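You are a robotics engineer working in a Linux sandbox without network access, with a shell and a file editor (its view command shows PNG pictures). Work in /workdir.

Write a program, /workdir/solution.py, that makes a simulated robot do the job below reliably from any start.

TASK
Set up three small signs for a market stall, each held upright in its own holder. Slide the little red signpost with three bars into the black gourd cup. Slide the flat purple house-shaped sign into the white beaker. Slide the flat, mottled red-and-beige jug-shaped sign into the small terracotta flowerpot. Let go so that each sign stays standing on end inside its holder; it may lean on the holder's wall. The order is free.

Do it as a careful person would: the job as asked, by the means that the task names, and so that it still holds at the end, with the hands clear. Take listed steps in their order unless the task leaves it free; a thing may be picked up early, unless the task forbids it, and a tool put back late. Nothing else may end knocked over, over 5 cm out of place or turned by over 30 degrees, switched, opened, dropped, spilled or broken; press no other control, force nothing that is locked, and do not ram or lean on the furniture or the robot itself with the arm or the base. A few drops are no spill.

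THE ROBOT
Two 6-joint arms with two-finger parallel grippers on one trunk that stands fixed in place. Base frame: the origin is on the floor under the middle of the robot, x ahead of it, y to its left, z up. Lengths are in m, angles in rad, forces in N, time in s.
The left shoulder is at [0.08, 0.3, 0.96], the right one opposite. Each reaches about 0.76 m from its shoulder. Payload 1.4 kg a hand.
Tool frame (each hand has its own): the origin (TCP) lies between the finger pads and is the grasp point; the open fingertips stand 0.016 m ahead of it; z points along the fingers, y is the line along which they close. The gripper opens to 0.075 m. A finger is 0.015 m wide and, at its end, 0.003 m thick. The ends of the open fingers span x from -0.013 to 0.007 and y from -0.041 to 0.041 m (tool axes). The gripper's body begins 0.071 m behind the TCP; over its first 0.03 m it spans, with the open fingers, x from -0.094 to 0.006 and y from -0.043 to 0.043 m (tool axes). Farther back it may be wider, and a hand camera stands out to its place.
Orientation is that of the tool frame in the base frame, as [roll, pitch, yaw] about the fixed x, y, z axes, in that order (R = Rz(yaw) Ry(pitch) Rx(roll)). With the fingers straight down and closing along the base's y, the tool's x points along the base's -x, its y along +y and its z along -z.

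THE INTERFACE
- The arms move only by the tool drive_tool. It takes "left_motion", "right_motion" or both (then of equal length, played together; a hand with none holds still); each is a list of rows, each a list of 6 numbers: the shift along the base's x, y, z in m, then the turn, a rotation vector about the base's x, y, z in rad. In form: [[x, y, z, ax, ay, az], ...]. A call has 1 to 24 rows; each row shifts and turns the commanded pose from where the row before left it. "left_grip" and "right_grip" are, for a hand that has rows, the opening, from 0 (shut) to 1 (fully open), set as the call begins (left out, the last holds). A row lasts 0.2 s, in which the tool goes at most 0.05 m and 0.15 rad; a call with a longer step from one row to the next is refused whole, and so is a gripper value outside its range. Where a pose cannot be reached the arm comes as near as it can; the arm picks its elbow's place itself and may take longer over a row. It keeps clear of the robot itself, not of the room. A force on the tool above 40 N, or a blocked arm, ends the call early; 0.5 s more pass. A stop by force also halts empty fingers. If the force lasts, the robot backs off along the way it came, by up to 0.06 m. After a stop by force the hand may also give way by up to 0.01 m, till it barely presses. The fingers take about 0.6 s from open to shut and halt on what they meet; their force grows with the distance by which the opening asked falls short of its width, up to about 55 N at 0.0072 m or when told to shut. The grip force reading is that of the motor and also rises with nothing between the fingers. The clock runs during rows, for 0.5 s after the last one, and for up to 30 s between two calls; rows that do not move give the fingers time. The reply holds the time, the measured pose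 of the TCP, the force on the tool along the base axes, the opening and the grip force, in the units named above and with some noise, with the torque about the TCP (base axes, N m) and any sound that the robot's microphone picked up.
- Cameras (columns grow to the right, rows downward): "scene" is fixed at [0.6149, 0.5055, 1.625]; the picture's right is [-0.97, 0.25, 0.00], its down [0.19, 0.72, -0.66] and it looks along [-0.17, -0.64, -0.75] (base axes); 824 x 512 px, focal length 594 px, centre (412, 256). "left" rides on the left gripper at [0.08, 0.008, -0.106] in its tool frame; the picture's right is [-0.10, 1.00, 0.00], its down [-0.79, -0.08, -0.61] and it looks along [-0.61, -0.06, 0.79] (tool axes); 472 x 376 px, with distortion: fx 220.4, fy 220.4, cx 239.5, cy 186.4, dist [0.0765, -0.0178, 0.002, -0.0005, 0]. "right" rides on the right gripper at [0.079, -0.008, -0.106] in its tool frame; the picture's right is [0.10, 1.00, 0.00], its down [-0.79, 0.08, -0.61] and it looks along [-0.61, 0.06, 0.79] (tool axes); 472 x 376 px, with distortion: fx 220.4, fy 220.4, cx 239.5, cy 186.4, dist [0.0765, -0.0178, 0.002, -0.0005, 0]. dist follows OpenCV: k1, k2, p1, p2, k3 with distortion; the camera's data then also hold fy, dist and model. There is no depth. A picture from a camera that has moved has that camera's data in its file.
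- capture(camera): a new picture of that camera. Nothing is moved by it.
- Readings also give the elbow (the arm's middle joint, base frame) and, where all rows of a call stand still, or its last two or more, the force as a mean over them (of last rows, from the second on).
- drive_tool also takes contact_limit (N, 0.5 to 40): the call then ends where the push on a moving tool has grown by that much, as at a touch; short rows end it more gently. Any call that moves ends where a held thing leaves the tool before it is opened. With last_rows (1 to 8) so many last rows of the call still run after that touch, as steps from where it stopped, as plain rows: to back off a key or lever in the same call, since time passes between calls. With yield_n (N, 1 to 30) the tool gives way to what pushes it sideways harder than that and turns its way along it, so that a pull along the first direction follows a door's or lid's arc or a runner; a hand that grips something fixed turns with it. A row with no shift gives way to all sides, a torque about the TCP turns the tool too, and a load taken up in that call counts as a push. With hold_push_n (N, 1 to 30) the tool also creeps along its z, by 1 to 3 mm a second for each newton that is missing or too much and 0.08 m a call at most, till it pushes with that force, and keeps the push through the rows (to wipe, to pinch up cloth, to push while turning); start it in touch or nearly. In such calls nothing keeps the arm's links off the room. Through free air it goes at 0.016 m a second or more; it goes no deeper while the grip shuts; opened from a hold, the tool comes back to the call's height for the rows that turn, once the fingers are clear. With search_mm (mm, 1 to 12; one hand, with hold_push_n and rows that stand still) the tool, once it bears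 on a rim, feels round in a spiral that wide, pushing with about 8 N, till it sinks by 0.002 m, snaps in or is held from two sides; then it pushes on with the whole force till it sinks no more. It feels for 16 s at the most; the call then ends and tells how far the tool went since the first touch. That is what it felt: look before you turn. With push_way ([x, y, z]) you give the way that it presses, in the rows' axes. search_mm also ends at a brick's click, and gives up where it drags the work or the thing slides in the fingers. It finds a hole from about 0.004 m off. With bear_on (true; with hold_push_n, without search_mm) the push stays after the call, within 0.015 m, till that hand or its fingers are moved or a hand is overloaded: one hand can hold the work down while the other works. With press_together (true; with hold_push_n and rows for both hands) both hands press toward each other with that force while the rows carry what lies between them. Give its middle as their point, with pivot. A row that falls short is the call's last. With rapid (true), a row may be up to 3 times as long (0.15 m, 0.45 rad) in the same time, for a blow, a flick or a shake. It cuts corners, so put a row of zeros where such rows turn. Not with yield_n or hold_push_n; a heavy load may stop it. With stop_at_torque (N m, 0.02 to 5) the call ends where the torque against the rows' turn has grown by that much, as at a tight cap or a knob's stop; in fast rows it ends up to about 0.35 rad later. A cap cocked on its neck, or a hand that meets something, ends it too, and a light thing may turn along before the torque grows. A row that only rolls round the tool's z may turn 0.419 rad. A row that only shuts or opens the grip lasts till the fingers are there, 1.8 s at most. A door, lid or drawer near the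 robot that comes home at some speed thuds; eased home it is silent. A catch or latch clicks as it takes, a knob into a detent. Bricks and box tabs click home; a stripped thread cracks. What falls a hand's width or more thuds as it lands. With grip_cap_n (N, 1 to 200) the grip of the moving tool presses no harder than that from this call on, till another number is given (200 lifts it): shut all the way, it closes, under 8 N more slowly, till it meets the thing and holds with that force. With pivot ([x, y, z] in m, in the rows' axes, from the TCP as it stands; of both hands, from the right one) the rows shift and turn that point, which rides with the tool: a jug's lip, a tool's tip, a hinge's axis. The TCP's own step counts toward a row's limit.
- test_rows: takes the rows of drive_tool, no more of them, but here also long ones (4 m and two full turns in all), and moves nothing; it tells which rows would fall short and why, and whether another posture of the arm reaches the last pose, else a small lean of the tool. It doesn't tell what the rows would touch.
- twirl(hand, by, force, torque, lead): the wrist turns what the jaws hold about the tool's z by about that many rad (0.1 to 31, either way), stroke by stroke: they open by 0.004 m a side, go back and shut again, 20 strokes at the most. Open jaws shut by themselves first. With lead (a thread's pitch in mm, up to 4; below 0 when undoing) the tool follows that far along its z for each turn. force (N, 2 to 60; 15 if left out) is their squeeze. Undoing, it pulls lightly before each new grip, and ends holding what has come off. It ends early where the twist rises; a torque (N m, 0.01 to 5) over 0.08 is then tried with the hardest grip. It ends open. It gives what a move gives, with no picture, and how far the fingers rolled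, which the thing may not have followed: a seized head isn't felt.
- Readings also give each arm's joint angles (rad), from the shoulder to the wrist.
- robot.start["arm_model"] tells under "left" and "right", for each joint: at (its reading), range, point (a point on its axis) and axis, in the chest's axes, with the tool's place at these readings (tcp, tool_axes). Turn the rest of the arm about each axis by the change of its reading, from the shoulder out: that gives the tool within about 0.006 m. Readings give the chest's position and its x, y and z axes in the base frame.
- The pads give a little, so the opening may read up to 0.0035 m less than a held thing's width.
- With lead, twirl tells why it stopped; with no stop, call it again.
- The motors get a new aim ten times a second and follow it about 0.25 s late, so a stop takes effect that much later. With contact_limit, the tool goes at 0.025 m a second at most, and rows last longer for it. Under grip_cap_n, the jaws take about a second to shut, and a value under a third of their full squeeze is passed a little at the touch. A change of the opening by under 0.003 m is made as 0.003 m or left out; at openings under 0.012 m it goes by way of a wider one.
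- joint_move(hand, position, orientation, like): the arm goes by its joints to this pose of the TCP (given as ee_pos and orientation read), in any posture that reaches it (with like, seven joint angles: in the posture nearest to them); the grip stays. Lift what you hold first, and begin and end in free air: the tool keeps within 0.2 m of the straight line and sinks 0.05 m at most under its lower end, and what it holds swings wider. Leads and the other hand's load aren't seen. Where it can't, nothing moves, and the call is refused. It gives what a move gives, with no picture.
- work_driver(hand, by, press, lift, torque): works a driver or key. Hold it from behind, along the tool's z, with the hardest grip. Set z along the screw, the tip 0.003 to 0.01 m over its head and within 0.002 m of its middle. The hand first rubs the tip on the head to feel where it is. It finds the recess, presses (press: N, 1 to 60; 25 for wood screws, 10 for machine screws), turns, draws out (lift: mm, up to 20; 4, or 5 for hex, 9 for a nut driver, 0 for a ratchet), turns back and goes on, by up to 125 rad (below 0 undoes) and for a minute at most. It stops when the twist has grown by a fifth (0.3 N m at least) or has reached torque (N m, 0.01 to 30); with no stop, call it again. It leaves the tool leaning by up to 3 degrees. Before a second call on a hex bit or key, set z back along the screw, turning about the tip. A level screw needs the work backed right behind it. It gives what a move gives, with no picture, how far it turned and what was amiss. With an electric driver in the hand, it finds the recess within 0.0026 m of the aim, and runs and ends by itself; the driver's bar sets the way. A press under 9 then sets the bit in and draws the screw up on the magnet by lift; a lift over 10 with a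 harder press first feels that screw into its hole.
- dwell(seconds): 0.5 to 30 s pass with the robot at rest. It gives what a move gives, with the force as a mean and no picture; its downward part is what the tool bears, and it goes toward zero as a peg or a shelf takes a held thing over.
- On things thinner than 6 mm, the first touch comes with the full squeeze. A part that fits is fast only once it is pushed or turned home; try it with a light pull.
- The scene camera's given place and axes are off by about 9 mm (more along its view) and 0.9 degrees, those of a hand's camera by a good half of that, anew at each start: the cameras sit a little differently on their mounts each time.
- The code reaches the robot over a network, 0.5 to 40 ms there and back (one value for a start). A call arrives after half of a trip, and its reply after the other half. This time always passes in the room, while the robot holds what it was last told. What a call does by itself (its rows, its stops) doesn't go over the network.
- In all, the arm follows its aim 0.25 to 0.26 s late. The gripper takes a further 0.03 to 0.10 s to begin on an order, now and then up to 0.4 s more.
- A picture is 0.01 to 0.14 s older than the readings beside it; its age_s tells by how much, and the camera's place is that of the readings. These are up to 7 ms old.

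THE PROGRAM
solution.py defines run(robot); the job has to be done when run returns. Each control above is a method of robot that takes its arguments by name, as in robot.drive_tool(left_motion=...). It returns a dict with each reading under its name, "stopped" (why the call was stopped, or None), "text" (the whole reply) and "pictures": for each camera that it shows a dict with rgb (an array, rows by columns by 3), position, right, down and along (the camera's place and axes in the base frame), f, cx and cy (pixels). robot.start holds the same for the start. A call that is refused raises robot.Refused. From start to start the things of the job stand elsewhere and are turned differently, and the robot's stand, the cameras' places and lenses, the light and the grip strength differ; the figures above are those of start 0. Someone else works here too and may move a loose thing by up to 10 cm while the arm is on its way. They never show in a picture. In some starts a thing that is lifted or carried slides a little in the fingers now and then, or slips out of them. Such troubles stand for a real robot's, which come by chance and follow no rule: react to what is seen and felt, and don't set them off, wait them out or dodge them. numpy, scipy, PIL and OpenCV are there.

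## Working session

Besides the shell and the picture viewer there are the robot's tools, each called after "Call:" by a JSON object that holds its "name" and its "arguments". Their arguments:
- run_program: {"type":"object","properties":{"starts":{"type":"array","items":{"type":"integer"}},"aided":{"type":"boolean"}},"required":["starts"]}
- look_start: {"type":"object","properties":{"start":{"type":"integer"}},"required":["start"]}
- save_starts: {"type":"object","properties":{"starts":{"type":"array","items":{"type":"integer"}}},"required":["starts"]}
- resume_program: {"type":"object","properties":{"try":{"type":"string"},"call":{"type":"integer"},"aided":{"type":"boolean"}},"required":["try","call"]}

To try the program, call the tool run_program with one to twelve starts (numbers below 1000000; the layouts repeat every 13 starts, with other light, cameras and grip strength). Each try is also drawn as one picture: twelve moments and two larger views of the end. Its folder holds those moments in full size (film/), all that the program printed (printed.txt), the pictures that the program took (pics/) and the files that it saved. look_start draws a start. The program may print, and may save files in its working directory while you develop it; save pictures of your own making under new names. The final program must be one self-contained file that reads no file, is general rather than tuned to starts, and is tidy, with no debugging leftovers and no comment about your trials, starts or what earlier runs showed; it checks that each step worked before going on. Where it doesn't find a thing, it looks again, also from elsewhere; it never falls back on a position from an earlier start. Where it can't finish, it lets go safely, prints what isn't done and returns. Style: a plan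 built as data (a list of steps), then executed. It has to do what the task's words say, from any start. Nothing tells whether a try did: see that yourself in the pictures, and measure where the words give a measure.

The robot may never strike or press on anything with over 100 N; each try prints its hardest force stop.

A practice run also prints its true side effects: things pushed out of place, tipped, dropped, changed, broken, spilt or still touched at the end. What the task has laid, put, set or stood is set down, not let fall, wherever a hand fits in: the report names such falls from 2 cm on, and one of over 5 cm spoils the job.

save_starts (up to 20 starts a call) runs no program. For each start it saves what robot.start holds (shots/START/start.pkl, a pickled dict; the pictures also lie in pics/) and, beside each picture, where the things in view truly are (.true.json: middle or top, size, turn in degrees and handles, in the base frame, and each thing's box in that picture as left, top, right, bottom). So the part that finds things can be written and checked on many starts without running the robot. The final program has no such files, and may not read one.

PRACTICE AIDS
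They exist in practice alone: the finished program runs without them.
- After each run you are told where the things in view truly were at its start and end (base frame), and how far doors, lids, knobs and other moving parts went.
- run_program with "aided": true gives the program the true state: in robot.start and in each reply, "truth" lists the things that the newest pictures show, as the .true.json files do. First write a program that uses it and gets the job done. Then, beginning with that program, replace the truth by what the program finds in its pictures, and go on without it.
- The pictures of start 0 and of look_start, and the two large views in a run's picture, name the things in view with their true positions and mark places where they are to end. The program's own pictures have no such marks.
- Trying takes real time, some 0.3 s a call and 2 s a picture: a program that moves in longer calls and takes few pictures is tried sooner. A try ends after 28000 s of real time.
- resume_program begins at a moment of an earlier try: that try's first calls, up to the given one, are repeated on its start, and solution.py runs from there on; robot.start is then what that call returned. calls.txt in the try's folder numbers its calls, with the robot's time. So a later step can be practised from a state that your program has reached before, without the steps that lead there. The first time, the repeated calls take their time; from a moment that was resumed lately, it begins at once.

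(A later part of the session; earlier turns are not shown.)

```bash
cd /workdir; cat src/5_*.py src/6_*.py; cat dev/hooks.py dev/brief.sh; sed -n '190,210p' runs/010_start23/calls.txt | cut -c1-200
```

```text
# ---------------------------------------------------------------- moving and looking

class Rig:
    """The robot, moved by its true poses and watched through its cameras."""
    STILL = [0.0] * 6
    SQUEEZE = 30
    LEVEL = np.array([1, 1, 0.35])

    def __init__(self, robot):
        self.robot, self.world = robot, World(robot.start)
        self.lead = {hand: np.zeros(6) for hand in HANDS}
        self.views = {name: self.world.view(name, picture)
                      for name, picture in robot.start["pictures"].items()}

    def drive(self, hand, rows, **options):
        try:
            reply = self.robot.drive_tool(**{hand + "_motion": rows}, **options)
        except self.robot.Refused as refusal:
            raise Trouble(f"the {hand} arm refuses: {refusal}") from refusal
        self.world.read(reply)
        return reply["stopped"]

    def open(self, hand, opening):
        if abs(self.world.openings[hand] - opening) > 3 * MM:
            self.drive(hand, [self.STILL], **{hand + "_grip": opening / FULL_OPENING})

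    def pinch(self, hand):
        """Shuts the fingers and gives the width at which they come to rest."""
        self.drive(hand, [self.STILL] * 6, grip_cap_n=self.SQUEEZE, **{hand + "_grip": 0.0})
        return self.world.openings[hand]

    def follow(self, hand, waypoints):
        """Moves through true joint angles, aiming ahead by the play that friction gives each joint."""
        world, arm = self.world, self.world.arms[hand]
        pace = 0.7 if world.held_by(hand) else 1.0
        here, lead = world.joints[hand], self.lead[hand]
        aims = [here + lead]
        for goal in waypoints:
            goal = goal - world.joint_errors(hand, goal)
            lead = np.where(np.abs(goal - here) > 0.1 * DEG, np.sign(goal - here) * arm.play(goal), lead)
            tools = [arm.tool(joints) for joints in np.linspace(here, goal, 11)]
            steps = np.array([base_step(a, b) for a, b in itertools.pairwise(tools)]).reshape(-1, 2, 3)
            count = int(10 * (np.linalg.norm(steps, axis=2) / (0.028, 0.1)).max() / pace) + 1
            aims += list(np.linspace(here, goal, count + 1)[1:] + lead)
            here = goal
        aims.append(aims[-1])
        for first in range(0, len(aims) - 1, 24):
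            part = aims[first:first + 25]
            stopped = self.drive(hand, [base_step(arm.tool(a), arm.tool(b)).tolist()
                                        for a, b in itertools.pairwise(part)])
            lag, play = part[-1] - world.joints[hand], arm.play(part[-1])
            self.lead[hand] = lag.clip(-play, play)
            if stopped:
                self.lead[hand] *= 0
                raise Trouble(f"the {hand} arm was stopped: {stopped}")
            if np.abs(lag).max() > 8 * DEG:
                relief = base_step(arm.tool(part[-1]), arm.tool(world.joints[hand]))
                self.drive(hand, [(relief / 12).tolist()] * 12)
                raise Trouble(f"the {hand} arm does not get through")
        sign = world.held_by(hand)
        if sign and world.openings[hand] < 2 * MM:
            raise Trouble(f"the {sign.name} has slipped out")

    def joints_for(self, hand, tools):
        joints, slack = self.world.arms[hand].solve(tools)
        if slack.min() < -0.02:
            raise Trouble(f"the {hand} arm cannot reach there")
        return joints

    def miss(self, hand, goal, weights=1.0):
        step = base_step(self.world.tool(hand), goal)
        return max(np.linalg.norm(weights * step[:3]), 0.08 * np.linalg.norm(step[3:]))

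    def glide(self, hand, goal):
        """Moves the tool in a straight line. Since the arm is soft, it bears on what it meets."""
        tool = self.world.tool(hand)
        step = base_step(tool, goal)
        shares = np.linspace(0, 1, int(self.miss(hand, goal) / 0.015) + 2)[1:]
        self.follow(hand, self.joints_for(hand, np.array([
            pose(turn(share * step[3:]) @ tool[:3, :3], tool[:3, 3] + share * step[:3])
            for share in shares])))

    def slide(self, hand, goal, tolerance=2 * MM, weights=1.0):
        """Brings the tool to a pose in free air, and corrects it till it is within the tolerance.

        In free air the misses cancel out; against something beside or below they add up.
        """
        held_back = np.zeros(3)
        for _ in range(4):
            if self.miss(hand, goal, weights) < tolerance:
                return
            self.glide(hand, goal)
            held_back += base_step(self.world.tool(hand), goal)[:3]
            if np.linalg.norm(held_back.clip(None, (1, 1, 0))) > 0.014:
                raise Trouble(f"the {hand} hand is blocked")

    def look(self, *names, focus=()):
        """Takes pictures and gives the things that they show. The clearest fits count first."""
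        world, seen, doubtful = self.world, set(), []
        before = {thing: world.place(thing)[:3, 3] for thing in world.anchors}
        world.unsettle(*focus)
        for name in names:
            view = self.views[name] = world.view(name, self.robot.capture(camera=name)["pictures"][name])
            eye = world.camera(name)[:3, 3]
            distances = {thing: np.linalg.norm(place - eye) for thing, place in before.items()}
            for thing in sorted(distances, key=distances.get):
                if name == "scene" or distances[thing] < 0.55:
                    verdict = world.track(name, view, thing, SURE)
                    if verdict:
                        seen.add(thing)
                    elif verdict is not None and (name == "scene" or thing in focus):
                        doubtful.append((name, thing))
        for name, thing in doubtful:
            view = self.views[name]
            if (world.track(name, view, thing, SURE) or world.refind(name, view, thing)
                    or world.track(name, view, thing)):
                seen.add(thing)
        for thing, place in before.items():
            if not world.carrier[thing] and np.linalg.norm(world.place(thing)[:3, 3] - place) > 0.012:
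                raise Trouble(f"the {thing.name} has moved")
        return seen

# ---------------------------------------------------------------- the job

class Stall(Rig):
    """Makes the plan, carries out its steps, and starts afresh where one goes wrong."""
    SWEEP = ((0.03, 0.03, 60), (0.03, 0.2, 60), (0.12, 0.1, 50), (0, 0.3, 60), (-0.08, 0.1, 70))

    def __init__(self, robot):
        super().__init__(robot)
        for hand in HANDS:
            self.world.track(hand, self.views[hand], OPEN_FINGERS)
        for thing in THINGS:
            self.world.search("scene", self.views["scene"], thing, [(0.26, -0.5), (0.78, 0.5)])
        self.planner = Planner(self.world)
        self.left_to_do, self.setbacks = list(JOBS), 0
        self.at_holder, self.given_up = set(), set()
        self.ways_out = {hand: [shift((-0.03, 0, 0.13)) @ self.world.tool(hand)] for hand in HANDS}

    # ---- getting about

    def travel(self, hand, joints):
        self.withdraw(hand)
        if np.abs(joints - self.world.true_joints(hand)).max() > 3 * DEG:
            self.follow(hand, self.planner.path(hand, joints))

    def travel_to(self, hand, tool):
        self.travel(hand, self.joints_for(hand, tool)[0])

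    def park(self, hand):
        self.travel(hand, self.planner.parked[hand])

    def withdraw(self, hand):
        """Takes a hand out of close quarters by the way that was kept for it."""
        while self.ways_out[hand]:
            self.glide(hand, self.ways_out[hand].pop(0))

    def see(self, things, *names):
        """Looks afresh at things that may have slid a little."""
        seen = self.look(*names, focus=things)
        for thing in things:
            if thing not in seen:
                raise Trouble(f"cannot see the {thing.name}")

    def inspect(self, hand, spot, elevation=40 * DEG, distance=0.3):
        """Brings an empty hand to where its camera looks at a spot."""
        self.withdraw(hand)
        self.open(hand, FULL_OPENING)
        self.travel(hand, self.planner.viewpoint(hand, spot, lambda _, up, away: (
            (up - elevation) ** 2 + 5 * abs(away - distance)), in_the_way=self.world.arm_body(OTHER[hand])))

    # ---- finding things

    def wanted(self):
        return [thing for thing in THINGS if thing in JOBS.values() or thing in self.left_to_do]

    def missing(self):
        return {thing for thing in self.wanted() if thing not in self.world.anchors}

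    def search(self, name):
        """Looks in the newest picture for what is missing: on the table, or else in its holder."""
        world, view = self.world, self.views[name]
        for thing in sorted(self.missing(), key=THINGS.index):
            if world.search(name, view, thing, self.planner.area):
                self.at_holder.discard(thing)
                self.given_up.discard(thing)
            elif thing in self.at_holder and JOBS[thing] in world.anchors:
                if world.shows_standing(name, view, thing, np.arange(0, 180, 30) * DEG):
                    self.left_to_do.remove(thing)

    def survey(self, spots, elevation):
        """Looks at the table with each empty hand, which has a spot of its own."""
        for hand, spot in zip(HANDS, spots):
            if not self.world.held_by(hand):
                with suppress(Trouble):
                    self.inspect(hand, spot, elevation * DEG)
                    self.look("scene")
                with suppress(Trouble):
                    self.look(hand)
                self.world.track(hand, self.views[hand], OPEN_FINGERS)
                self.search(hand)
                self.park(hand)

    def locate(self):
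        """Makes sure of the places of all the things that are still needed."""
        world = self.world
        with suppress(Trouble):
            self.look("scene")
        for thing in self.wanted():
            if thing in world.anchors and not world.carrier[thing]:
                if world.track("scene", self.views["scene"], thing) is False:
                    world.forget(thing)
        self.search("scene")
        for sign in (self.at_holder & self.missing()) - self.given_up:
            if JOBS[sign] in world.anchors:
                self.survey([apply(world.place(JOBS[sign]), Z * JOBS[sign].height)] * 2, 55)
        for ahead, aside, elevation in self.SWEEP:
            if self.missing() - self.given_up:
                self.survey(self.planner.spots(ahead, aside), elevation)
        self.given_up |= self.missing()

    # ---- the steps

    def approach(self, sign, hand, hold, opening):
        """Brings a hand just above its hold on a lying sign, and gives that hold's pose."""
        world = self.world

        def swoop():
            return self.planner.swoop(hand, world.place(sign) @ hold.frame)

        self.park(OTHER[hand])
        self.withdraw(hand)
        self.open(hand, opening)
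        self.look("scene")
        self.travel_to(hand, swoop()[0])
        self.see([sign], "scene", hand)
        if self.planner.swoop_cost(sign, hand, swoop()[2], opening) == np.inf:
            raise Trouble(f"no room to reach the {sign.name} this way")
        self.ways_out[hand] = list(swoop()[1::-1])
        for _ in range(3):
            self.slide(hand, swoop()[1], weights=self.LEVEL)
            self.see([sign], hand)
            if self.miss(hand, swoop()[1], self.LEVEL) < 3 * MM:
                return swoop()[2]
        raise Trouble(f"cannot get a steady sight of the {sign.name}")

    def pick(self, sign, hand, hold):
        """Pinches a lying sign by its edges, with the fingertips on the table, and lifts it."""
        world = self.world
        tool = self.approach(sign, hand, hold, loose(hold.width))
        self.slide(hand, shift(Z * 2 * MM) @ tool, weights=self.LEVEL)
        self.see([sign], hand)
        tool = shift(-Z * 2 * MM) @ world.place(sign) @ hold.frame
        self.glide(hand, tool)
        if self.miss(hand, tool) > 2.5 * MM:
            self.glide(hand, tool)
        if abs(self.pinch(hand) - hold.width) > 6 * MM:
            raise Trouble(f"the {hand} hand missed the {sign.name}")
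        world.grasp(sign, hand, 0 * Y)
        self.withdraw(hand)
        self.see([sign], hand)

    def drag(self, sign, hand, hold, way):
        """Rakes a sign over the table with the fingertips."""
        tool = self.approach(sign, hand, hold, hold.width)
        goal, stroke = self.world.place(sign)[:3, 3] + way, way + RAKE_GAP * unit(way)
        self.slide(hand, shift(Z * 2 * MM) @ tool, weights=self.LEVEL)
        self.glide(hand, shift(-Z * 5 * MM) @ tool)
        self.ways_out[hand] = list(self.planner.swoop(hand, shift(way) @ tool)[1::-1])
        self.glide(hand, shift(stroke) @ self.world.tool(hand))
        self.world.forget(sign)
        self.park(hand)
        self.locate()
        if sign not in self.world.anchors or np.linalg.norm(self.world.place(sign)[:3, 3] - goal) > 0.025:
            raise Trouble(f"the {sign.name} has not come along")

    def hand_over(self, sign, hand, hold, meeting):
        """Lets a hand take a sign, by its faces, from the other one."""
        world, giver = self.world, OTHER[hand]
        self.park(hand)
        self.travel_to(giver, meeting @ inverse(world.local(sign)))
        self.open(hand, loose(hold.width))
        self.travel_to(hand, world.place(sign) @ hold.frame @ back(STANDOFF))
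        self.see([sign], giver, hand)
        given = self.planner.hold_on(sign)
        if self.planner.pass_cost(sign, given, hold) == np.inf:
            raise Trouble(f"the {sign.name} has slid in the fingers")
        self.slide(hand, world.place(sign) @ hold.frame @ back(STANDOFF), 3 * MM)
        self.ways_out[hand] = [world.tool(hand)]
        for distance in (STANDOFF / 2, 0):
            self.slide(hand, world.place(sign) @ hold.frame @ back(distance), 2.5 * MM)
            self.see([sign], hand)
        self.slide(hand, world.place(sign) @ hold.frame)
        if not 2.5 * MM < self.pinch(hand) < THICKNESS + 3 * MM:
            raise Trouble(f"the {hand} hand missed the {sign.name}")
        world.grasp(sign, hand, Z)
        self.ways_out = {hand: [], giver: [world.tool(giver) @ back(STANDOFF)]}
        self.open(giver, loose(given.width))
        self.withdraw(giver)
        self.see([sign], giver, hand)

    def insert(self, sign, hand, yaw):
        """Lowers a sign into its holder while the other hand watches, and lets go."""
        world, planner, holder, watcher = self.world, self.planner, JOBS[sign], OTHER[hand]

        def tool_at(height):
            foot = apply(world.place(holder), Z * height)
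            return sign.upright(foot, yaw) @ planner.hold_on(sign).frame

        self.park(watcher)
        self.look("scene")
        top = holder.height + HEADROOM
        self.travel_to(hand, tool_at(top))
        self.open(watcher, FULL_OPENING)
        self.travel(watcher, planner.watchpoint(sign, hand, planner.hold_on(sign), yaw))
        self.see([holder, sign], watcher, hand)
        if planner.insert_cost(sign, hand, planner.hold_on(sign), yaw) == np.inf:
            raise Trouble(f"the {sign.name} has slid in the fingers")
        self.slide(hand, tool_at(top), weights=self.LEVEL)
        self.ways_out[hand] = [tool_at(top)]
        self.at_holder.add(sign)
        for height in np.linspace(holder.height + 4 * MM, holder.seat + 14 * MM, 4):
            self.slide(hand, tool_at(height), weights=self.LEVEL)
            world.unsettle(sign)
            self.see([holder], watcher, hand)
            self.slide(hand, tool_at(height), weights=self.LEVEL)
        self.glide(hand, tool_at(holder.seat))
        if self.miss(hand, tool_at(holder.seat)) > 3 * MM:
            self.glide(hand, tool_at(holder.seat))
        self.let_go(sign, hand, [world.tool(hand) @ back(STANDOFF)])
        self.look(watcher, hand, "scene", focus=[holder])
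        if not any(world.shows_standing(name, view, sign, [yaw]) for name, view in self.views.items()):
            raise Trouble(f"cannot see the {sign.name} in the {holder.name}")
        self.left_to_do.remove(sign)

    def lay(self, sign, hand):
        """Sets a held sign down on the table."""
        self.park(OTHER[hand])
        tool = self.planner.resting_place(sign, hand)
        above = shift(Z * STANDOFF) @ tool
        self.travel_to(hand, above)
        self.ways_out[hand] = [above]
        self.glide(hand, tool)
        flat = self.planner.hold_on(sign).width > 2 * THICKNESS
        self.let_go(sign, hand, [above if flat else tool @ back(STANDOFF)])

    def let_go(self, sign, hand, way_out):
        self.ways_out[hand] = way_out
        self.open(hand, loose(self.world.openings[hand]))
        self.world.forget(sign)
        self.withdraw(hand)

    def recover(self):
        """Frees both hands from close quarters, and finds out whether a sign is still held."""
        world = self.world
        for hand in HANDS:
            if world.held_by(hand) and self.pinch(hand) < 2 * MM:
                world.forget(world.held_by(hand))
            if not world.held_by(hand):
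                self.open(hand, loose(world.openings[hand]))
        for hand in sorted(HANDS, key=lambda hand: bool(world.held_by(hand))):
            self.withdraw(hand)
        for hand in HANDS:
            if not world.held_by(hand):
                self.park(hand)

    # ---- the whole

    def plan(self):
        """The list of steps for every sign for which a way is found; a held sign comes first."""
        world = self.world
        routes = {sign: self.planner.route(sign) for sign in self.left_to_do
                  if sign in world.anchors and JOBS[sign] in world.anchors}
        for hand in HANDS:
            sign = world.held_by(hand)
            if sign and (sign not in routes or not routes[sign].steps or self.setbacks > 2):
                return [Lay(sign, hand)]
        order = sorted(routes, key=lambda sign: (not world.carrier[sign], routes[sign].cost))
        steps = [step for sign in order for step in routes[sign].steps]
        for sign in order:
            steps = steps or self.planner.best_drag(sign)
        return steps

    def carry_out(self, steps):
        skills = {Drag: self.drag, Pick: self.pick, Pass: self.hand_over,
                  Insert: self.insert, Lay: self.lay}
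        for step in steps:
            try:
                skills[type(step)](*step)
            except Trouble:
                self.planner.failed.append(step)
                self.setbacks += 1
                raise
            self.setbacks = 0

    def work(self):
        with suppress(Trouble):
            self.recover()
            self.survey(self.planner.spots(0.05, 0.08), 45)
        self.planner = Planner(self.world)
        for _ in range(20):
            try:
                self.recover()
                self.locate()
                steps = self.plan()
                self.carry_out(steps)
                if not steps or not self.left_to_do:
                    break
            except Trouble as trouble:
                print(f"Planning again: {trouble}.")

    def finish(self):
        """Leaves nothing in the hands, and the hands clear."""
        for hand in HANDS:
            with suppress(Trouble):
                self.recover()
                if self.world.held_by(hand):
                    self.lay(self.world.held_by(hand), hand)
                    self.park(hand)


def run(robot):
    stall = Stall(robot)
    stall.work()
    stall.finish()
    for sign in stall.left_to_do:
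        print(f"Not done: the {sign.name} does not stand in the {JOBS[sign].name}.")


# ======== development hooks
import pickle as _pickle, time as _time, traceback as _tb
np.set_printoptions(suppress=True, linewidth=200, precision=1)
_K = {SIGNPOST: 'post', HOUSE: 'house', JUG: 'jug', GOURD: 'gourd', BEAKER: 'beaker', POT: 'pot', OPEN_FINGERS: 'fin'}
_TN = {SIGNPOST: 'signpost magnet', HOUSE: 'house magnet', JUG: 'jug magnet', GOURD: 'mate gourd', BEAKER: 'wine-stained beaker', POT: 'seedling pot'}
_LOG = open('log.txt', 'w'); _S = {'n': 0, 'clock': 0, 'stall': None, 'fits': [], 'truth': None}; _REC = []
def _log(*a): print(f"[{_S['n']:3d} {_S['clock']:5.1f}]", *a, file=_LOG, flush=True)
class _Robot:
    def __init__(s, r): s.r = r; s.start = r.start; s.Refused = r.Refused; _REC.append(('start', r.start))
    def __getattr__(s, k):
        def f(**kw):
            out = getattr(s.r, k)(**kw); _S['n'] += 1; _S['clock'] = out.get('clock', _S['clock'])
            if out.get('truth') and k == 'capture': _S['truth'] = out['truth']
            _REC.append((k, kw, {a: b for a, b in out.items() if a != 'text'}))
            if k == 'drive_tool':
                h = 'left' if 'left_motion' in kw else 'right'; _S['last'] = out
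                if out['stopped']: _log('STOP', out['text'][:400])
            return out
        return f
def _wrap(cls, name, after=None, before=None):
    f = getattr(cls, name)
    def g(self, *a, **k):
        if before: before(self, *a, **k)
        try: r = f(self, *a, **k)
        finally:
            if after and name == 'look': after(self, None, *a, **k)
        if after and name != 'look': after(self, r, *a, **k)
        return r
    setattr(cls, name, g)
def _draw(W, name, view, rgb, z=2):
    im = cv2.resize(np.ascontiguousarray(rgb[..., ::-1]), None, fx=z, fy=z, interpolation=cv2.INTER_CUBIC); bk = inverse(W.camera(name))
    for t in W.anchors:
        f = bk @ W.place(t); sh, _ = visible_outline(view, t, f, W.blockers(name, t))
        for p in view.project(apply(f, sh.points)): cv2.circle(im, tuple((((p + .5) * z - .5) * 16).astype(int).tolist()), 9, (0, 255, 0), -1, cv2.LINE_AA, 4)
    return im
def _after_match(W, fit, name, view, thing, play=None, variant=None, **k):
    if fit is not None:
        d = step_of(inverse(W.expect(name, thing)[0]) @ fit.frame)
        _S['fits'].append(f"{name[0]}:{_K[thing]}{'' if play is None else '~' if variant is None else '@'} {np.linalg.norm(d[:3])*1e3:.1f}/{np.linalg.norm(d[3:])/DEG:.1f} e{fit.edges:.2f} p{fit.paint:.2f}" + (f" v{fit.stem:.0f}" if thing.twin is not None else '') + ('!' if fit.edges < .58 or fit.paint < .25 else ''))
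_wrap(World, 'match', _after_match)
def _truth(thing):
    T = _S['truth']; T = T['things'] if isinstance(T, dict) else T
    return next((t for t in T or [] if t['name'] == _TN[thing] and 'centre' in t), None)
def _after_look(R, _, *names, **k_):
    W = R.world; _log('look', ' | '.join(_S['fits'])); _S['fits'] = []
    caps = [r for r in _REC if r[0] == 'capture'][-len(names):]
    for k, (name, c) in enumerate(zip(names, caps)):
        if name != 'scene': cv2.imwrite(f"o{_S['n']-len(names)+1+k:03d}_{name}.jpg", _draw(W, name, R.views[name], c[2]['pictures'][name]['rgb']))
    for sign in JOBS:
        if W.carrier.get(sign) and _S['truth']:
            a, b = _truth(sign), _truth(JOBS[sign])
            if a and b and JOBS[sign] in W.anchors:
                est = (W.place(sign)[:3, 3] - W.place(JOBS[sign])[:3, 3]) * 1e3; tru = (np.array(a['centre']) - [*b['centre'][:2], TABLE]) * 1e3
                _log('   rel est', est, 'true', tru, 'tilt', a['tilt'], 'foot', a['foot_top_z'])
_wrap(Rig, 'look', _after_look)
def _after_slide(R, _, hand, goal, tol=np.inf):
    d = base_step(R.world.tool(hand), goal)
    if _S['n'] > _S['n0']: _log('glide', hand[0], d[:3] * 1e3, d[3:] / DEG, 'F', _S['last'][hand + '_wrist_force'])
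_wrap(Rig, 'glide', _after_slide, lambda *a, **k: _S.update(n0=_S['n']))
_wrap(Rig, 'pinch', lambda R, w, hand: _log('pinch', hand, round(w * 1e3, 1), _S['last'][hand + '_finger_force'], 'F', _S['last'][hand + '_wrist_force']))
_wrap(Planner, 'path', lambda P, r, hand, goal: _log('path', hand, len(r), 'to', P.world.arms[hand].tool(goal)[:3, 3] * 100))
_wrap(World, 'search', lambda W, r, name, v, t, *a, **k: _log('search', name, _K[t], r, r and W.place(t)[:2, 3] * 1e3))
_wrap(World, 'grasp', lambda W, r, s, h, p: _log('grasp', _K[s], h, 'tcp in sign', (inverse(W.local(s))[:3, 3] - s.foot) * 1e3))
def _show(step):
    if isinstance(step, Insert): return f"insert {_K[step.sign]} {step.hand} yaw{step.yaw/DEG:.0f}"
    if isinstance(step, Lay): return f"lay {_K[step.sign]} {step.hand}"
    f = step.hold.frame; p = (f[:3, 3] - step.sign.foot) * 1e3
    if isinstance(step, Drag): return f"drag {_K[step.sign]} {step.hand} dir{f[:3,2]*10} cam{f[2,0]:+.1f} way{step.way*1e3}"
    if isinstance(step, Pick): return f"pick {_K[step.sign]} {step.hand} {p} tilt{np.arcsin(f[1,2])/DEG:.0f} cam{f[1,0]:+.0f}"
    return f"pass {_K[step.sign]} {step.hand} {p} a{np.arctan2(f[1,2],f[0,2])/DEG:.0f} at{step.meeting[:3,3]*100}"
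_wrap(Stall, 'plan', lambda S, r: _log('PLAN', ' ; '.join(map(_show, r))))
for _n, _c in (('pick', Pick), ('hand_over', Pass), ('insert', Insert), ('lay', Lay), ('drag', Drag)):
    _wrap(Stall, _n, None, lambda S, *a, _c=_c: _log('=====', _show(_c(*a))))
_wrap(World, 'shows_standing', lambda W, r, name, v, t, y: _log('standing', name, _K[t], r))
_wrap(Stall, '__init__', lambda S, _, r: r.start.get('clock', 0) > 1 and S.ways_out.update({h: [] for h in HANDS if S.world.tool(h)[2, 3] > 1.0}))
_ti = Trouble.__init__
def _tinit(self, *a): _ti(self, *a); ('viewpoint' in a[0]) or _log('TROUBLE', *a)
Trouble.__init__ = _tinit
_MODEL = {'left': {'at': [-0.00524, 0.46373, 0.0, 1.62647, 1.04545, 1.56242, -0.00576], 'range': [[-2.58309, 3.01942], [-1.53589, 2.05949], [0.0, 0.0], [0.03491, 3.05433], [-1.53589, 1.53589], [0.03491, 3.10669], [-2.05949, 2.05949]], 'point': [[0.06, 0.3, -0.0409], [0.08, 0.3001, 0.0], [0.08, 0.3001, 0.0], [0.1981, 0.3007, 0.2361], [0.4406, 0.3019, 0.1666], [0.4805, 0.3022, 0.0928], [0.4412, 0.3017, 0.0573]], 'axis': [[0.0, 0.0, -1.0], [-0.0052, 1.0, 0.0], [0.0, 0.0, 0.0], [-0.0052, 1.0, 0.0], [-0.0052, 1.0, 0.0], [1.0, 0.0052, 0.006], [-0.006, 0.0084, 0.9999]], 'slides': [False, False, False, False, False, False, False], 'tcp': [0.398, 0.3006, -0.074], 'tool_axes': [[-1.0, 0.0006, -0.006], [0.0007, 1.0, -0.0084], [0.006, -0.0084, -0.9999]]}, 'right': {'at': [0.00052, 0.46583, 0.0, 1.62874, 1.04371, 1.56608, -0.00332], 'range': [[-2.58309, 3.01942], [-1.53589, 2.05949], [0.0, 0.0], [0.03491, 3.05433], [-1.53589, 1.53589], [0.03491, 3.10669], [-2.05949, 2.05949]], 'point': [[0.06, -0.3, -0.0409], [0.08, -0.3, 0.0], [0.08, -0.3, 0.0], [0.1986, -0.2999, 0.2359], [0.4407, -0.2998, 0.1653], [0.4805, -0.2998, 0.0914], [0.4411, -0.2996, 0.056]], 'axis': [[0.0, 0.0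, 1.0], [-0.0005, 1.0, 0.0], [0.0, 0.0, 0.0], [-0.0005, 1.0, 0.0], [-0.0005, 1.0, 0.0], [-1.0, -0.0005, -0.0034], [0.0034, 0.0048, -1.0]], 'slides': [False, False, False, False, False, False, False], 'tcp': [0.3975, -0.2992, -0.0751], 'tool_axes': [[-1.0, -0.0038, -0.0034], [-0.0038, 1.0, 0.0048], [0.0034, 0.0048, -1.0]]}}
_run = run
def run(robot):
    t0 = _time.time()
    if robot.start.get('clock', 0) > 1:
        print('resumed', list(robot.start), list(robot.start.get('pictures', {})))
        robot.start.setdefault('pictures', {})
        for c in ('scene', 'left', 'right'): o = robot.capture(camera=c); robot.start['pictures'].update(o['pictures'])
        robot.start.setdefault('arm_model', _MODEL)
    try: _run(_Robot(robot))
    except Exception: _log(_tb.format_exc()); print(_tb.format_exc()[-600:])
    _log('END', round(_time.time() - t0), 's real'); _pickle.dump(_REC, open('rec.pkl', 'wb'))
#!/bin/bash
for d in /workdir/runs/$1*; do echo "== $(basename $d)"; grep -E "=====|TROUBLE|STOP|END|Error|File|standing.*True" $d/log.txt | cut -c1-64 | sed -E 's/ +/ /g; s/\[ ?([0-9]+) [0-9.]+\]/\1/; s/===== //; s/ \[.*//; s/standing.*/OK/; s/TROUBLE/!!/' | tr '\n' ';'; echo; done
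190 317.7 s drive_tool
191 317.8 s capture
192 326.2 s drive_tool
193 326.2 s capture
194 326.5 s capture
195 334.1 s drive_tool
196 335.0 s drive_tool
197 338.4 s drive_tool
198 338.4 s capture
199 338.7 s capture
200 342.5 s drive_tool
201 348.5 s drive_tool
202 348.5 s capture
203 353.7 s drive_tool
204 353.7 s capture
205 354.0 s capture
206 355.8 s drive_tool
207 355.8 s capture
208 357.1 s drive_tool
209 358.1 s drive_tool
210 360.4 s drive_tool
```

```bash
cd /workdir; sed -n '165,186p' runs/010_start23/log.txt | cut -c1-160; grep -n "=====\|TROUBLE\|PLAN" runs/010_start23/log.txt | head -30 | cut -c1-200
```

```text
[156 300.2]    rel est [-0.2  0.1 91.3] true [-1.  1. 92.] tilt 90 foot [0.907, 0.997]
[157 302.1] glide r [ 0.3 -0.1  1.4] [-0.  -0.1  0.1] F [0.3, 0.2, 1.3]
[159 302.1] look l:jug 0.2/0.2 e0.96 p0.54 | l:gourd 0.9/1.1 e0.93 p0.90 | r:gourd 1.6/0.5 e0.91 p0.77 | r:jug 1.4/0.5 e1.00 p0.60
[159 302.1]    rel est [-0.6 -0.2 60.8] true [-1.  1. 62.] tilt 90 foot [0.877, 0.967]
[160 303.8] glide r [0.  0.4 1. ] [ 0.1  0.2 -0.2] F [-1.5, -0.4, 1.3]
[162 306.1] glide r [-0.8 -1.2  0.4] [-0.2  0.  -0.3] F [5.4, 1.4, 0.2]
[165 306.1] look l:jug 0.3/0.3 e0.95 p0.57 | l:gourd 2.5/0.8 e0.87 p0.90 | l:beaker 7.4/1.8 e0.87 p0.80 | r:gourd 2.2/0.3 e0.95 p0.84 | r:jug 3.2/1.2 e0.85 p0.5
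[165 306.1] standing scene post False
[165 306.1] standing left post False
[165 306.1] standing right post False
[165 306.1] TROUBLE cannot see the red signpost in the black gourd cup
[166 308.9] path left 1 to [ 31.  33. 108.]
[167 314.1] path right 1 to [ 31. -33. 108.]
[169 317.7] look s:pot 3.5/0.7 e0.91 p0.92 | s:jug 4.8/0.3 e0.95 p0.86 | s:gourd 13.2/1.4 e0.90 p0.92 | s:beaker 17.5/0.9 e0.91 p0.79
[169 317.7] search scene post False False
[169 317.7] standing scene post False
[169 317.7] path left 1 to [ 51.7  -6.1 105.9]
[171 326.2] look s:gourd 13.6/1.4 e0.88 p0.92 | s:beaker 17.6/0.2 e0.91 p0.77 | s:pot 3.5/0.7 e0.91 p0.92 | s:jug 4.8/0.3 e0.95 p0.86 | s:pot 4.8/0.6 e0.92 p0.9
[172 326.2] look l:jug 1.2/0.1 e1.00 p0.88 | l:gourd 0.8/1.1 e0.90 p0.90 | l:beaker 7.8/0.8 e0.92 p0.83
[172 326.2] search left post False False
[172 326.2] standing left post True
[172 326.2] path left 1 to [ 31.  33. 108.]
9:[  3  60.6] TROUBLE the black gourd cup has moved
14:[  7  69.4] TROUBLE the black gourd cup has moved
18:[  9  75.4] PLAN pick house right [ 0.  43.  14.1] tilt8 cam-1 ; pass house left [-4.5  5.2  0. ] a60 at[ 56.5   4.2 100.4] ; pass house right [-6.9 75.8  0. ] a-40 at[53.6 -6.1 98.6] ; insert hous
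19:[  9  75.4] ===== pick house right [ 0.  43.  14.1] tilt8 cam-1
35:[ 23  95.2] ===== pass house left [-4.5  5.2  0. ] a60 at[ 56.5   4.2 100.4]
49:[ 40 122.6] ===== pass house right [-6.9 75.8  0. ] a-40 at[53.6 -6.1 98.6]
67:[ 57 152.7] ===== insert house right yaw0
95:[ 87 190.0] ===== pick post right [ 0. 76. 14.] tilt32 cam-1
114:[106 216.6] ===== pass post left [-16.5  33.2   0. ] a60 at[55.8 -5.  98. ]
131:[122 243.3] ===== pass post right [ 3.4 86.8  0. ] a-32 at[53.6 -6.1 98.6]
148:[138 271.5] ===== insert post right yaw0
175:[165 306.1] TROUBLE cannot see the red signpost in the black gourd cup
191:[178 342.5] PLAN drag jug right dir[ 6.8  1.8 -7.1] cam-0.7 way[-111.6  -20.     0. ]
192:[178 342.5] ===== drag jug right dir[ 6.8  1.8 -7.1] cam-0.7 way[-111.6  -20.     0. ]
206:[192 366.4] TROUBLE the jug sign has not come along
208:[194 368.4] PLAN drag jug right dir[ 7.1 -0.  -7.1] cam-0.7 way[-113.1  -20.     0. ]
209:[194 368.4] ===== drag jug right dir[ 7.1 -0.  -7.1] cam-0.7 way[-113.1  -20.     0. ]
224:[209 391.7] TROUBLE the jug sign has not come along
226:[211 393.6] PLAN drag jug right dir[ 7.1 -0.  -7.1] cam-0.7 way[-113.4  -20.     0. ]
227:[211 393.6] ===== drag jug right dir[ 7.1 -0.  -7.1] cam-0.7 way[-113.4  -20.     0. ]
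243:[227 416.9] TROUBLE the jug sign has not come along
245:[229 418.9] PLAN drag jug right dir[ 6.8  1.8 -7.1] cam-0.7 way[-115.9  -20.     0. ]
246:[229 418.9] ===== drag jug right dir[ 6.8  1.8 -7.1] cam-0.7 way[-115.9  -20.     0. ]
261:[244 440.9] TROUBLE the jug sign has not come along
263:[246 442.9] PLAN drag jug right dir[ 6.1  3.5 -7.1] cam-0.7 way[-116.3  -20.     0. ]
264:[246 442.9] ===== drag jug right dir[ 6.1  3.5 -7.1] cam-0.7 way[-116.3  -20.     0. ]
279:[261 465.6] TROUBLE the jug sign has not come along
281:[263 467.7] PLAN drag jug right dir[ 7.1 -0.  -7.1] cam-0.7 way[-117.3  -20.     0. ]
282:[263 467.7] ===== drag jug right dir[ 7.1 -0.  -7.1] cam-0.7 way[-117.3  -20.     0. ]
298:[279 491.0] TROUBLE the jug sign has not come along
```

Call:
{"name": "resume_program", "arguments": {"try": "010_start23", "call": 200, "aided": true}}

```text
start 23: the program ran to its end; ended at 498 s after 89 calls; force stops 0; side effects: none; picture: runs/012_start23/film.png
truly, at the start (base frame, m): signpost magnet middle [0.54, -0.15, 0.863], turned 0.0 degrees; house magnet middle [0.54, -0.277, 0.863], turned 0.0 degrees; jug magnet middle [0.54, -0.018, 0.863], turned 0.0 degrees; wine-stained beaker middle [0.648, -0.342, 0.9], turned -110.0 degrees; mate gourd middle [0.637, -0.149, 0.904], turned -66.0 degrees; seedling pot middle [0.595, 0.078, 0.9], turned 179.0 degrees; walnut middle [0.752, -0.29, 0.879], turned 122.0 degrees; walnut middle [0.751, -0.34, 0.879], turned -65.0 degrees; walnut middle [0.753, -0.39, 0.879], turned 174.0 degrees; cap tin middle [0.778, 0.29, 0.868], turned -90.0 degrees; walnut dish middle [0.778, -0.34, 0.869], turned -90.0 degrees; wine cork middle [0.753, 0.141, 0.885], turned 79.0 degrees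; orange half middle [0.774, -0.167, 0.88], turned -10.0 degrees; walnut middle [0.804, -0.29, 0.879], turned -48.0 degrees; walnut middle [0.804, -0.339, 0.879], turned 25.0 degrees; orange tray middle [0.773, -0.12, 0.864], turned -90.0 degrees
truly, at the end (base frame, m): signpost magnet middle [0.638, -0.148, 0.909], turned 2.0 degrees; mate gourd top [0.637, -0.149, 0.864], turned -66.0 degrees; house magnet middle [0.649, -0.343, 0.906], turned 1.0 degrees; stained cup top [0.648, -0.342, 0.864], turned -110.0 degrees; jug magnet middle [0.624, -0.068, 0.863], turned 3.0 degrees; small pot top [0.595, 0.078, 0.865], turned 179.0 degrees; wine-stained beaker middle [0.648, -0.342, 0.9], turned -110.0 degrees; mate gourd middle [0.637, -0.149, 0.904], turned -66.0 degrees; seedling pot middle [0.595, 0.078, 0.9], turned 179.0 degrees
resumed ['stopped', 'text', 'clock', 'left_ee_pos', 'left_orientation', 'left_wrist_force', 'left_torque', 'left_gripper_width', 'left_finger_force', 'left_joint angles', 'left_elbow', 'right_ee_pos', 'right_orientation', 'right_wrist_force', 'right_torque', 'right_gripper_width', 'right_finger_force', 'right_joint angles', 'right_elbow', "right joints allow a turn about the tool's z of", 'chest position', 'chest axes', 'truth', 'pictures', 'arm_model'] []
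Not done: the red signpost does not stand in the black gourd cup.
Not done: the purple house sign does not stand in the white beaker.
Not done: the jug sign does not stand in the terracotta flowerpot.
```

```bash
cd /workdir; dev/brief.sh 012
```

```text
== 012_start23
4 !! the black gourd cup has moved;8 !! the black gourd cup has moved;50 drag jug right dir[ 5.6 4.3 -7.1] cam-0.7 way;68 drag jug right dir[ 4.7 5.3 -7.1] cam-0.7 way;86 END 205 s real;
```

```bash
cd /workdir; sed -n '/\[ 50/,$p' runs/012_start23/log.txt | cut -c1-220; ls runs/012_start23 runs/012_start23/film
```

```text
[ 50 446.2] PLAN drag jug right dir[ 5.6  4.3 -7.1] cam-0.7 way[ -2.5 -20.    0. ]
[ 50 446.2] ===== drag jug right dir[ 5.6  4.3 -7.1] cam-0.7 way[ -2.5 -20.    0. ]
[ 52 449.8] look r:fin 0.0/0.1 e0.68 p1.00 | s:pot 4.0/0.6 e0.92 p0.91 | s:jug 4.8/0.6 e0.96 p0.86 | s:gourd 1.7/0.6 e0.95 p0.92 | s:beaker 1.6/1.0 e0.92 p0.78
[ 52 449.8] path right 1 to [60.5 -1.3 92.1]
[ 55 454.8] look s:pot 0.2/0.5 e0.91 p0.91 | s:jug 1.9/0.7 e0.95 p0.83 | s:gourd 4.7/0.4 e0.96 p0.90 | s:beaker 2.2/1.0 e0.91 p0.79 | r:jug 2.6/0.8 e0.88 p0.68 | r:pot 6.0/1.4 e0.80 p0.91
[ 56 457.1] glide r [-1.9 -2.1  1.4] [ 0.1  0.3 -0.2] F [-9.5, -4.7, -0.7]
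[ 57 458.1] glide r [0.4 0.1 5.8] [-0.1 -0.5  0. ] F [7.9, 4.9, -0.4]
[ 58 459.0] glide r [-0.1  0.5 -1.6] [-0.2 -0.1 -0.1] F [-3.0, -1.0, -3.1]
[ 59 459.0] look r:jug 2.8/0.4 e0.89 p0.74 | r:pot 5.8/0.4 e0.63 p0.88
[ 60 461.0] glide r [-0.3  1.6  1. ] [ 0.1 -0.1  0.3] F [8.6, 4.3, 1.4]
[ 61 461.9] glide r [-0.7 -0.8 -3.8] [-0.   0.3 -0.1] F [3.4, 0.6, 1.3]
[ 62 463.2] glide r [-1.7 -1.9 -1.8] [-0.3  0.5 -0. ] F [13.3, 7.5, 1.1]
[ 63 464.1] glide r [0.6 1.3 7.7] [ 0.2 -0.4  0.1] F [-6.3, -2.6, -0.1]
[ 64 465.6] glide r [ 0.8  1.4 -0.5] [ 0.3 -0.5  0.2] F [6.2, 2.7, 1.2]
[ 64 465.6] path right 3 to [ 31. -33. 108.]
[ 66 470.8] look s:pot 3.7/0.6 e0.92 p0.91 | s:gourd 1.8/0.7 e0.97 p0.92 | s:beaker 1.5/1.0 e0.91 p0.78
[ 66 470.8] search scene post False False
[ 66 470.8] search scene house False False
[ 66 470.8] search scene jug True [619.3 -66.5]
[ 68 473.0] look s:gourd 1.7/0.7 e0.96 p0.92 | s:beaker 1.6/1.0 e0.92 p0.78 | s:pot 3.4/0.5 e0.92 p0.91 | s:pot 3.4/0.5 e0.91 p0.91 | s:jug 0.4/0.5 e0.97 p0.81 | s:gourd 1.7/0.7 e0.96 p0.92 | s:beaker 1.7/1.0 e0.92 p0.79
[ 68 473.0] search scene post False False
[ 68 473.0] search scene house False False
[ 68 473.0] PLAN drag jug right dir[ 4.7  5.3 -7.1] cam-0.7 way[  2.3 -20.    0. ]
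[ 68 473.0] ===== drag jug right dir[ 4.7  5.3 -7.1] cam-0.7 way[  2.3 -20.    0. ]
[ 70 475.4] look s:gourd 1.5/0.7 e0.96 p0.92 | s:beaker 1.8/0.9 e0.91 p0.79 | s:pot 3.2/0.5 e0.92 p0.91 | s:jug 0.5/0.5 e0.97 p0.81 | s:pot 3.1/0.5 e0.93 p0.91 | s:jug 0.8/0.5 e0.97 p0.81 | s:gourd 7.7/1.3 e0.87 p0.92 | 
[ 70 475.4] path right 1 to [58.6 -2.7 92.1]
[ 73 480.2] look s:pot 1.0/0.5 e0.93 p0.92 | s:jug 1.4/0.4 e0.96 p0.80 | s:gourd 4.1/0.9 e0.95 p0.91 | s:beaker 1.7/0.9 e0.92 p0.79 | r:jug 2.3/0.2 e0.85 p0.72 | r:pot 6.5/0.5 e0.95 p0.89
[ 74 482.5] glide r [-1.3 -0.4 -1. ] [-0.3  0.5  0.1] F [-6.4, -3.0, -1.9]
[ 75 482.5] look r:jug 1.5/0.3 e0.82 p0.62 | r:pot 5.2/0.1 e0.66 p0.88
[ 76 484.3] glide r [-0.9  0.  -1.2] [ 0.1  0.1 -0.2] F [-3.0, -2.2, 0.3]
[ 77 485.3] glide r [-0.9 -0.5 -4.6] [-0.1  0.3 -0.1] F [5.5, 1.0, 5.4]
[ 78 486.4] glide r [-0.9 -4.9 -2.1] [-1.1  1.2 -0.7] F [7.3, 3.8, 0.2]
[ 79 487.3] glide r [0.9 0.8 1.4] [ 0.3 -0.4 -0.1] F [-2.9, -1.4, 0.6]
[ 80 488.7] glide r [2.5 1.9 1.2] [ 0.4 -0.6  0.3] F [6.8, 3.2, 1.0]
[ 80 488.7] path right 1 to [ 31. -33. 108.]
[ 82 493.0] look s:pot 3.0/0.5 e0.91 p0.91 | s:gourd 1.9/0.7 e0.95 p0.92 | s:beaker 1.4/0.9 e0.92 p0.79
[ 82 493.0] search scene post False False
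[ 82 493.0] search scene house False False
[ 82 493.0] search scene jug True [619.5 -78.6]
[ 84 495.4] look s:gourd 1.7/0.7 e0.96 p0.92 | s:beaker 1.8/0.9 e0.92 p0.79 | s:pot 2.8/0.5 e0.91 p0.91 | s:pot 2.8/0.5 e0.91 p0.91 | s:jug 1.6/0.5 e0.98 p0.71 | s:gourd 1.0/0.7 e0.95 p0.92 | s:beaker 1.6/0.9 e0.92 p0.79
[ 84 495.4] search scene post False False
[ 84 495.4] search scene house False False
[ 84 495.4] PLAN 
[ 86 498.4] END 205 s real
runs/012_start23:
calls.txt
film
film.png
log.txt
o004_left.jpg
o008_right.jpg
o013_left.jpg
o017_right.jpg
o021_left.jpg
o025_right.jpg
o029_left.jpg
o033_right.jpg
o037_left.jpg
o041_right.jpg
o045_left.jpg
o049_right.jpg
o055_right.jpg
o059_right.jpg
o073_right.jpg
o075_right.jpg
pics
printed.txt
rec.pkl
solution.py

runs/012_start23/film:
00_54s.png
01_81s.png
02_120s.png
03_153s.png
04_196s.png
05_278s.png
06_342s.png
07_388s.png
08_419s.png
09_450s.png
10_493s.png
11_498s.png
```

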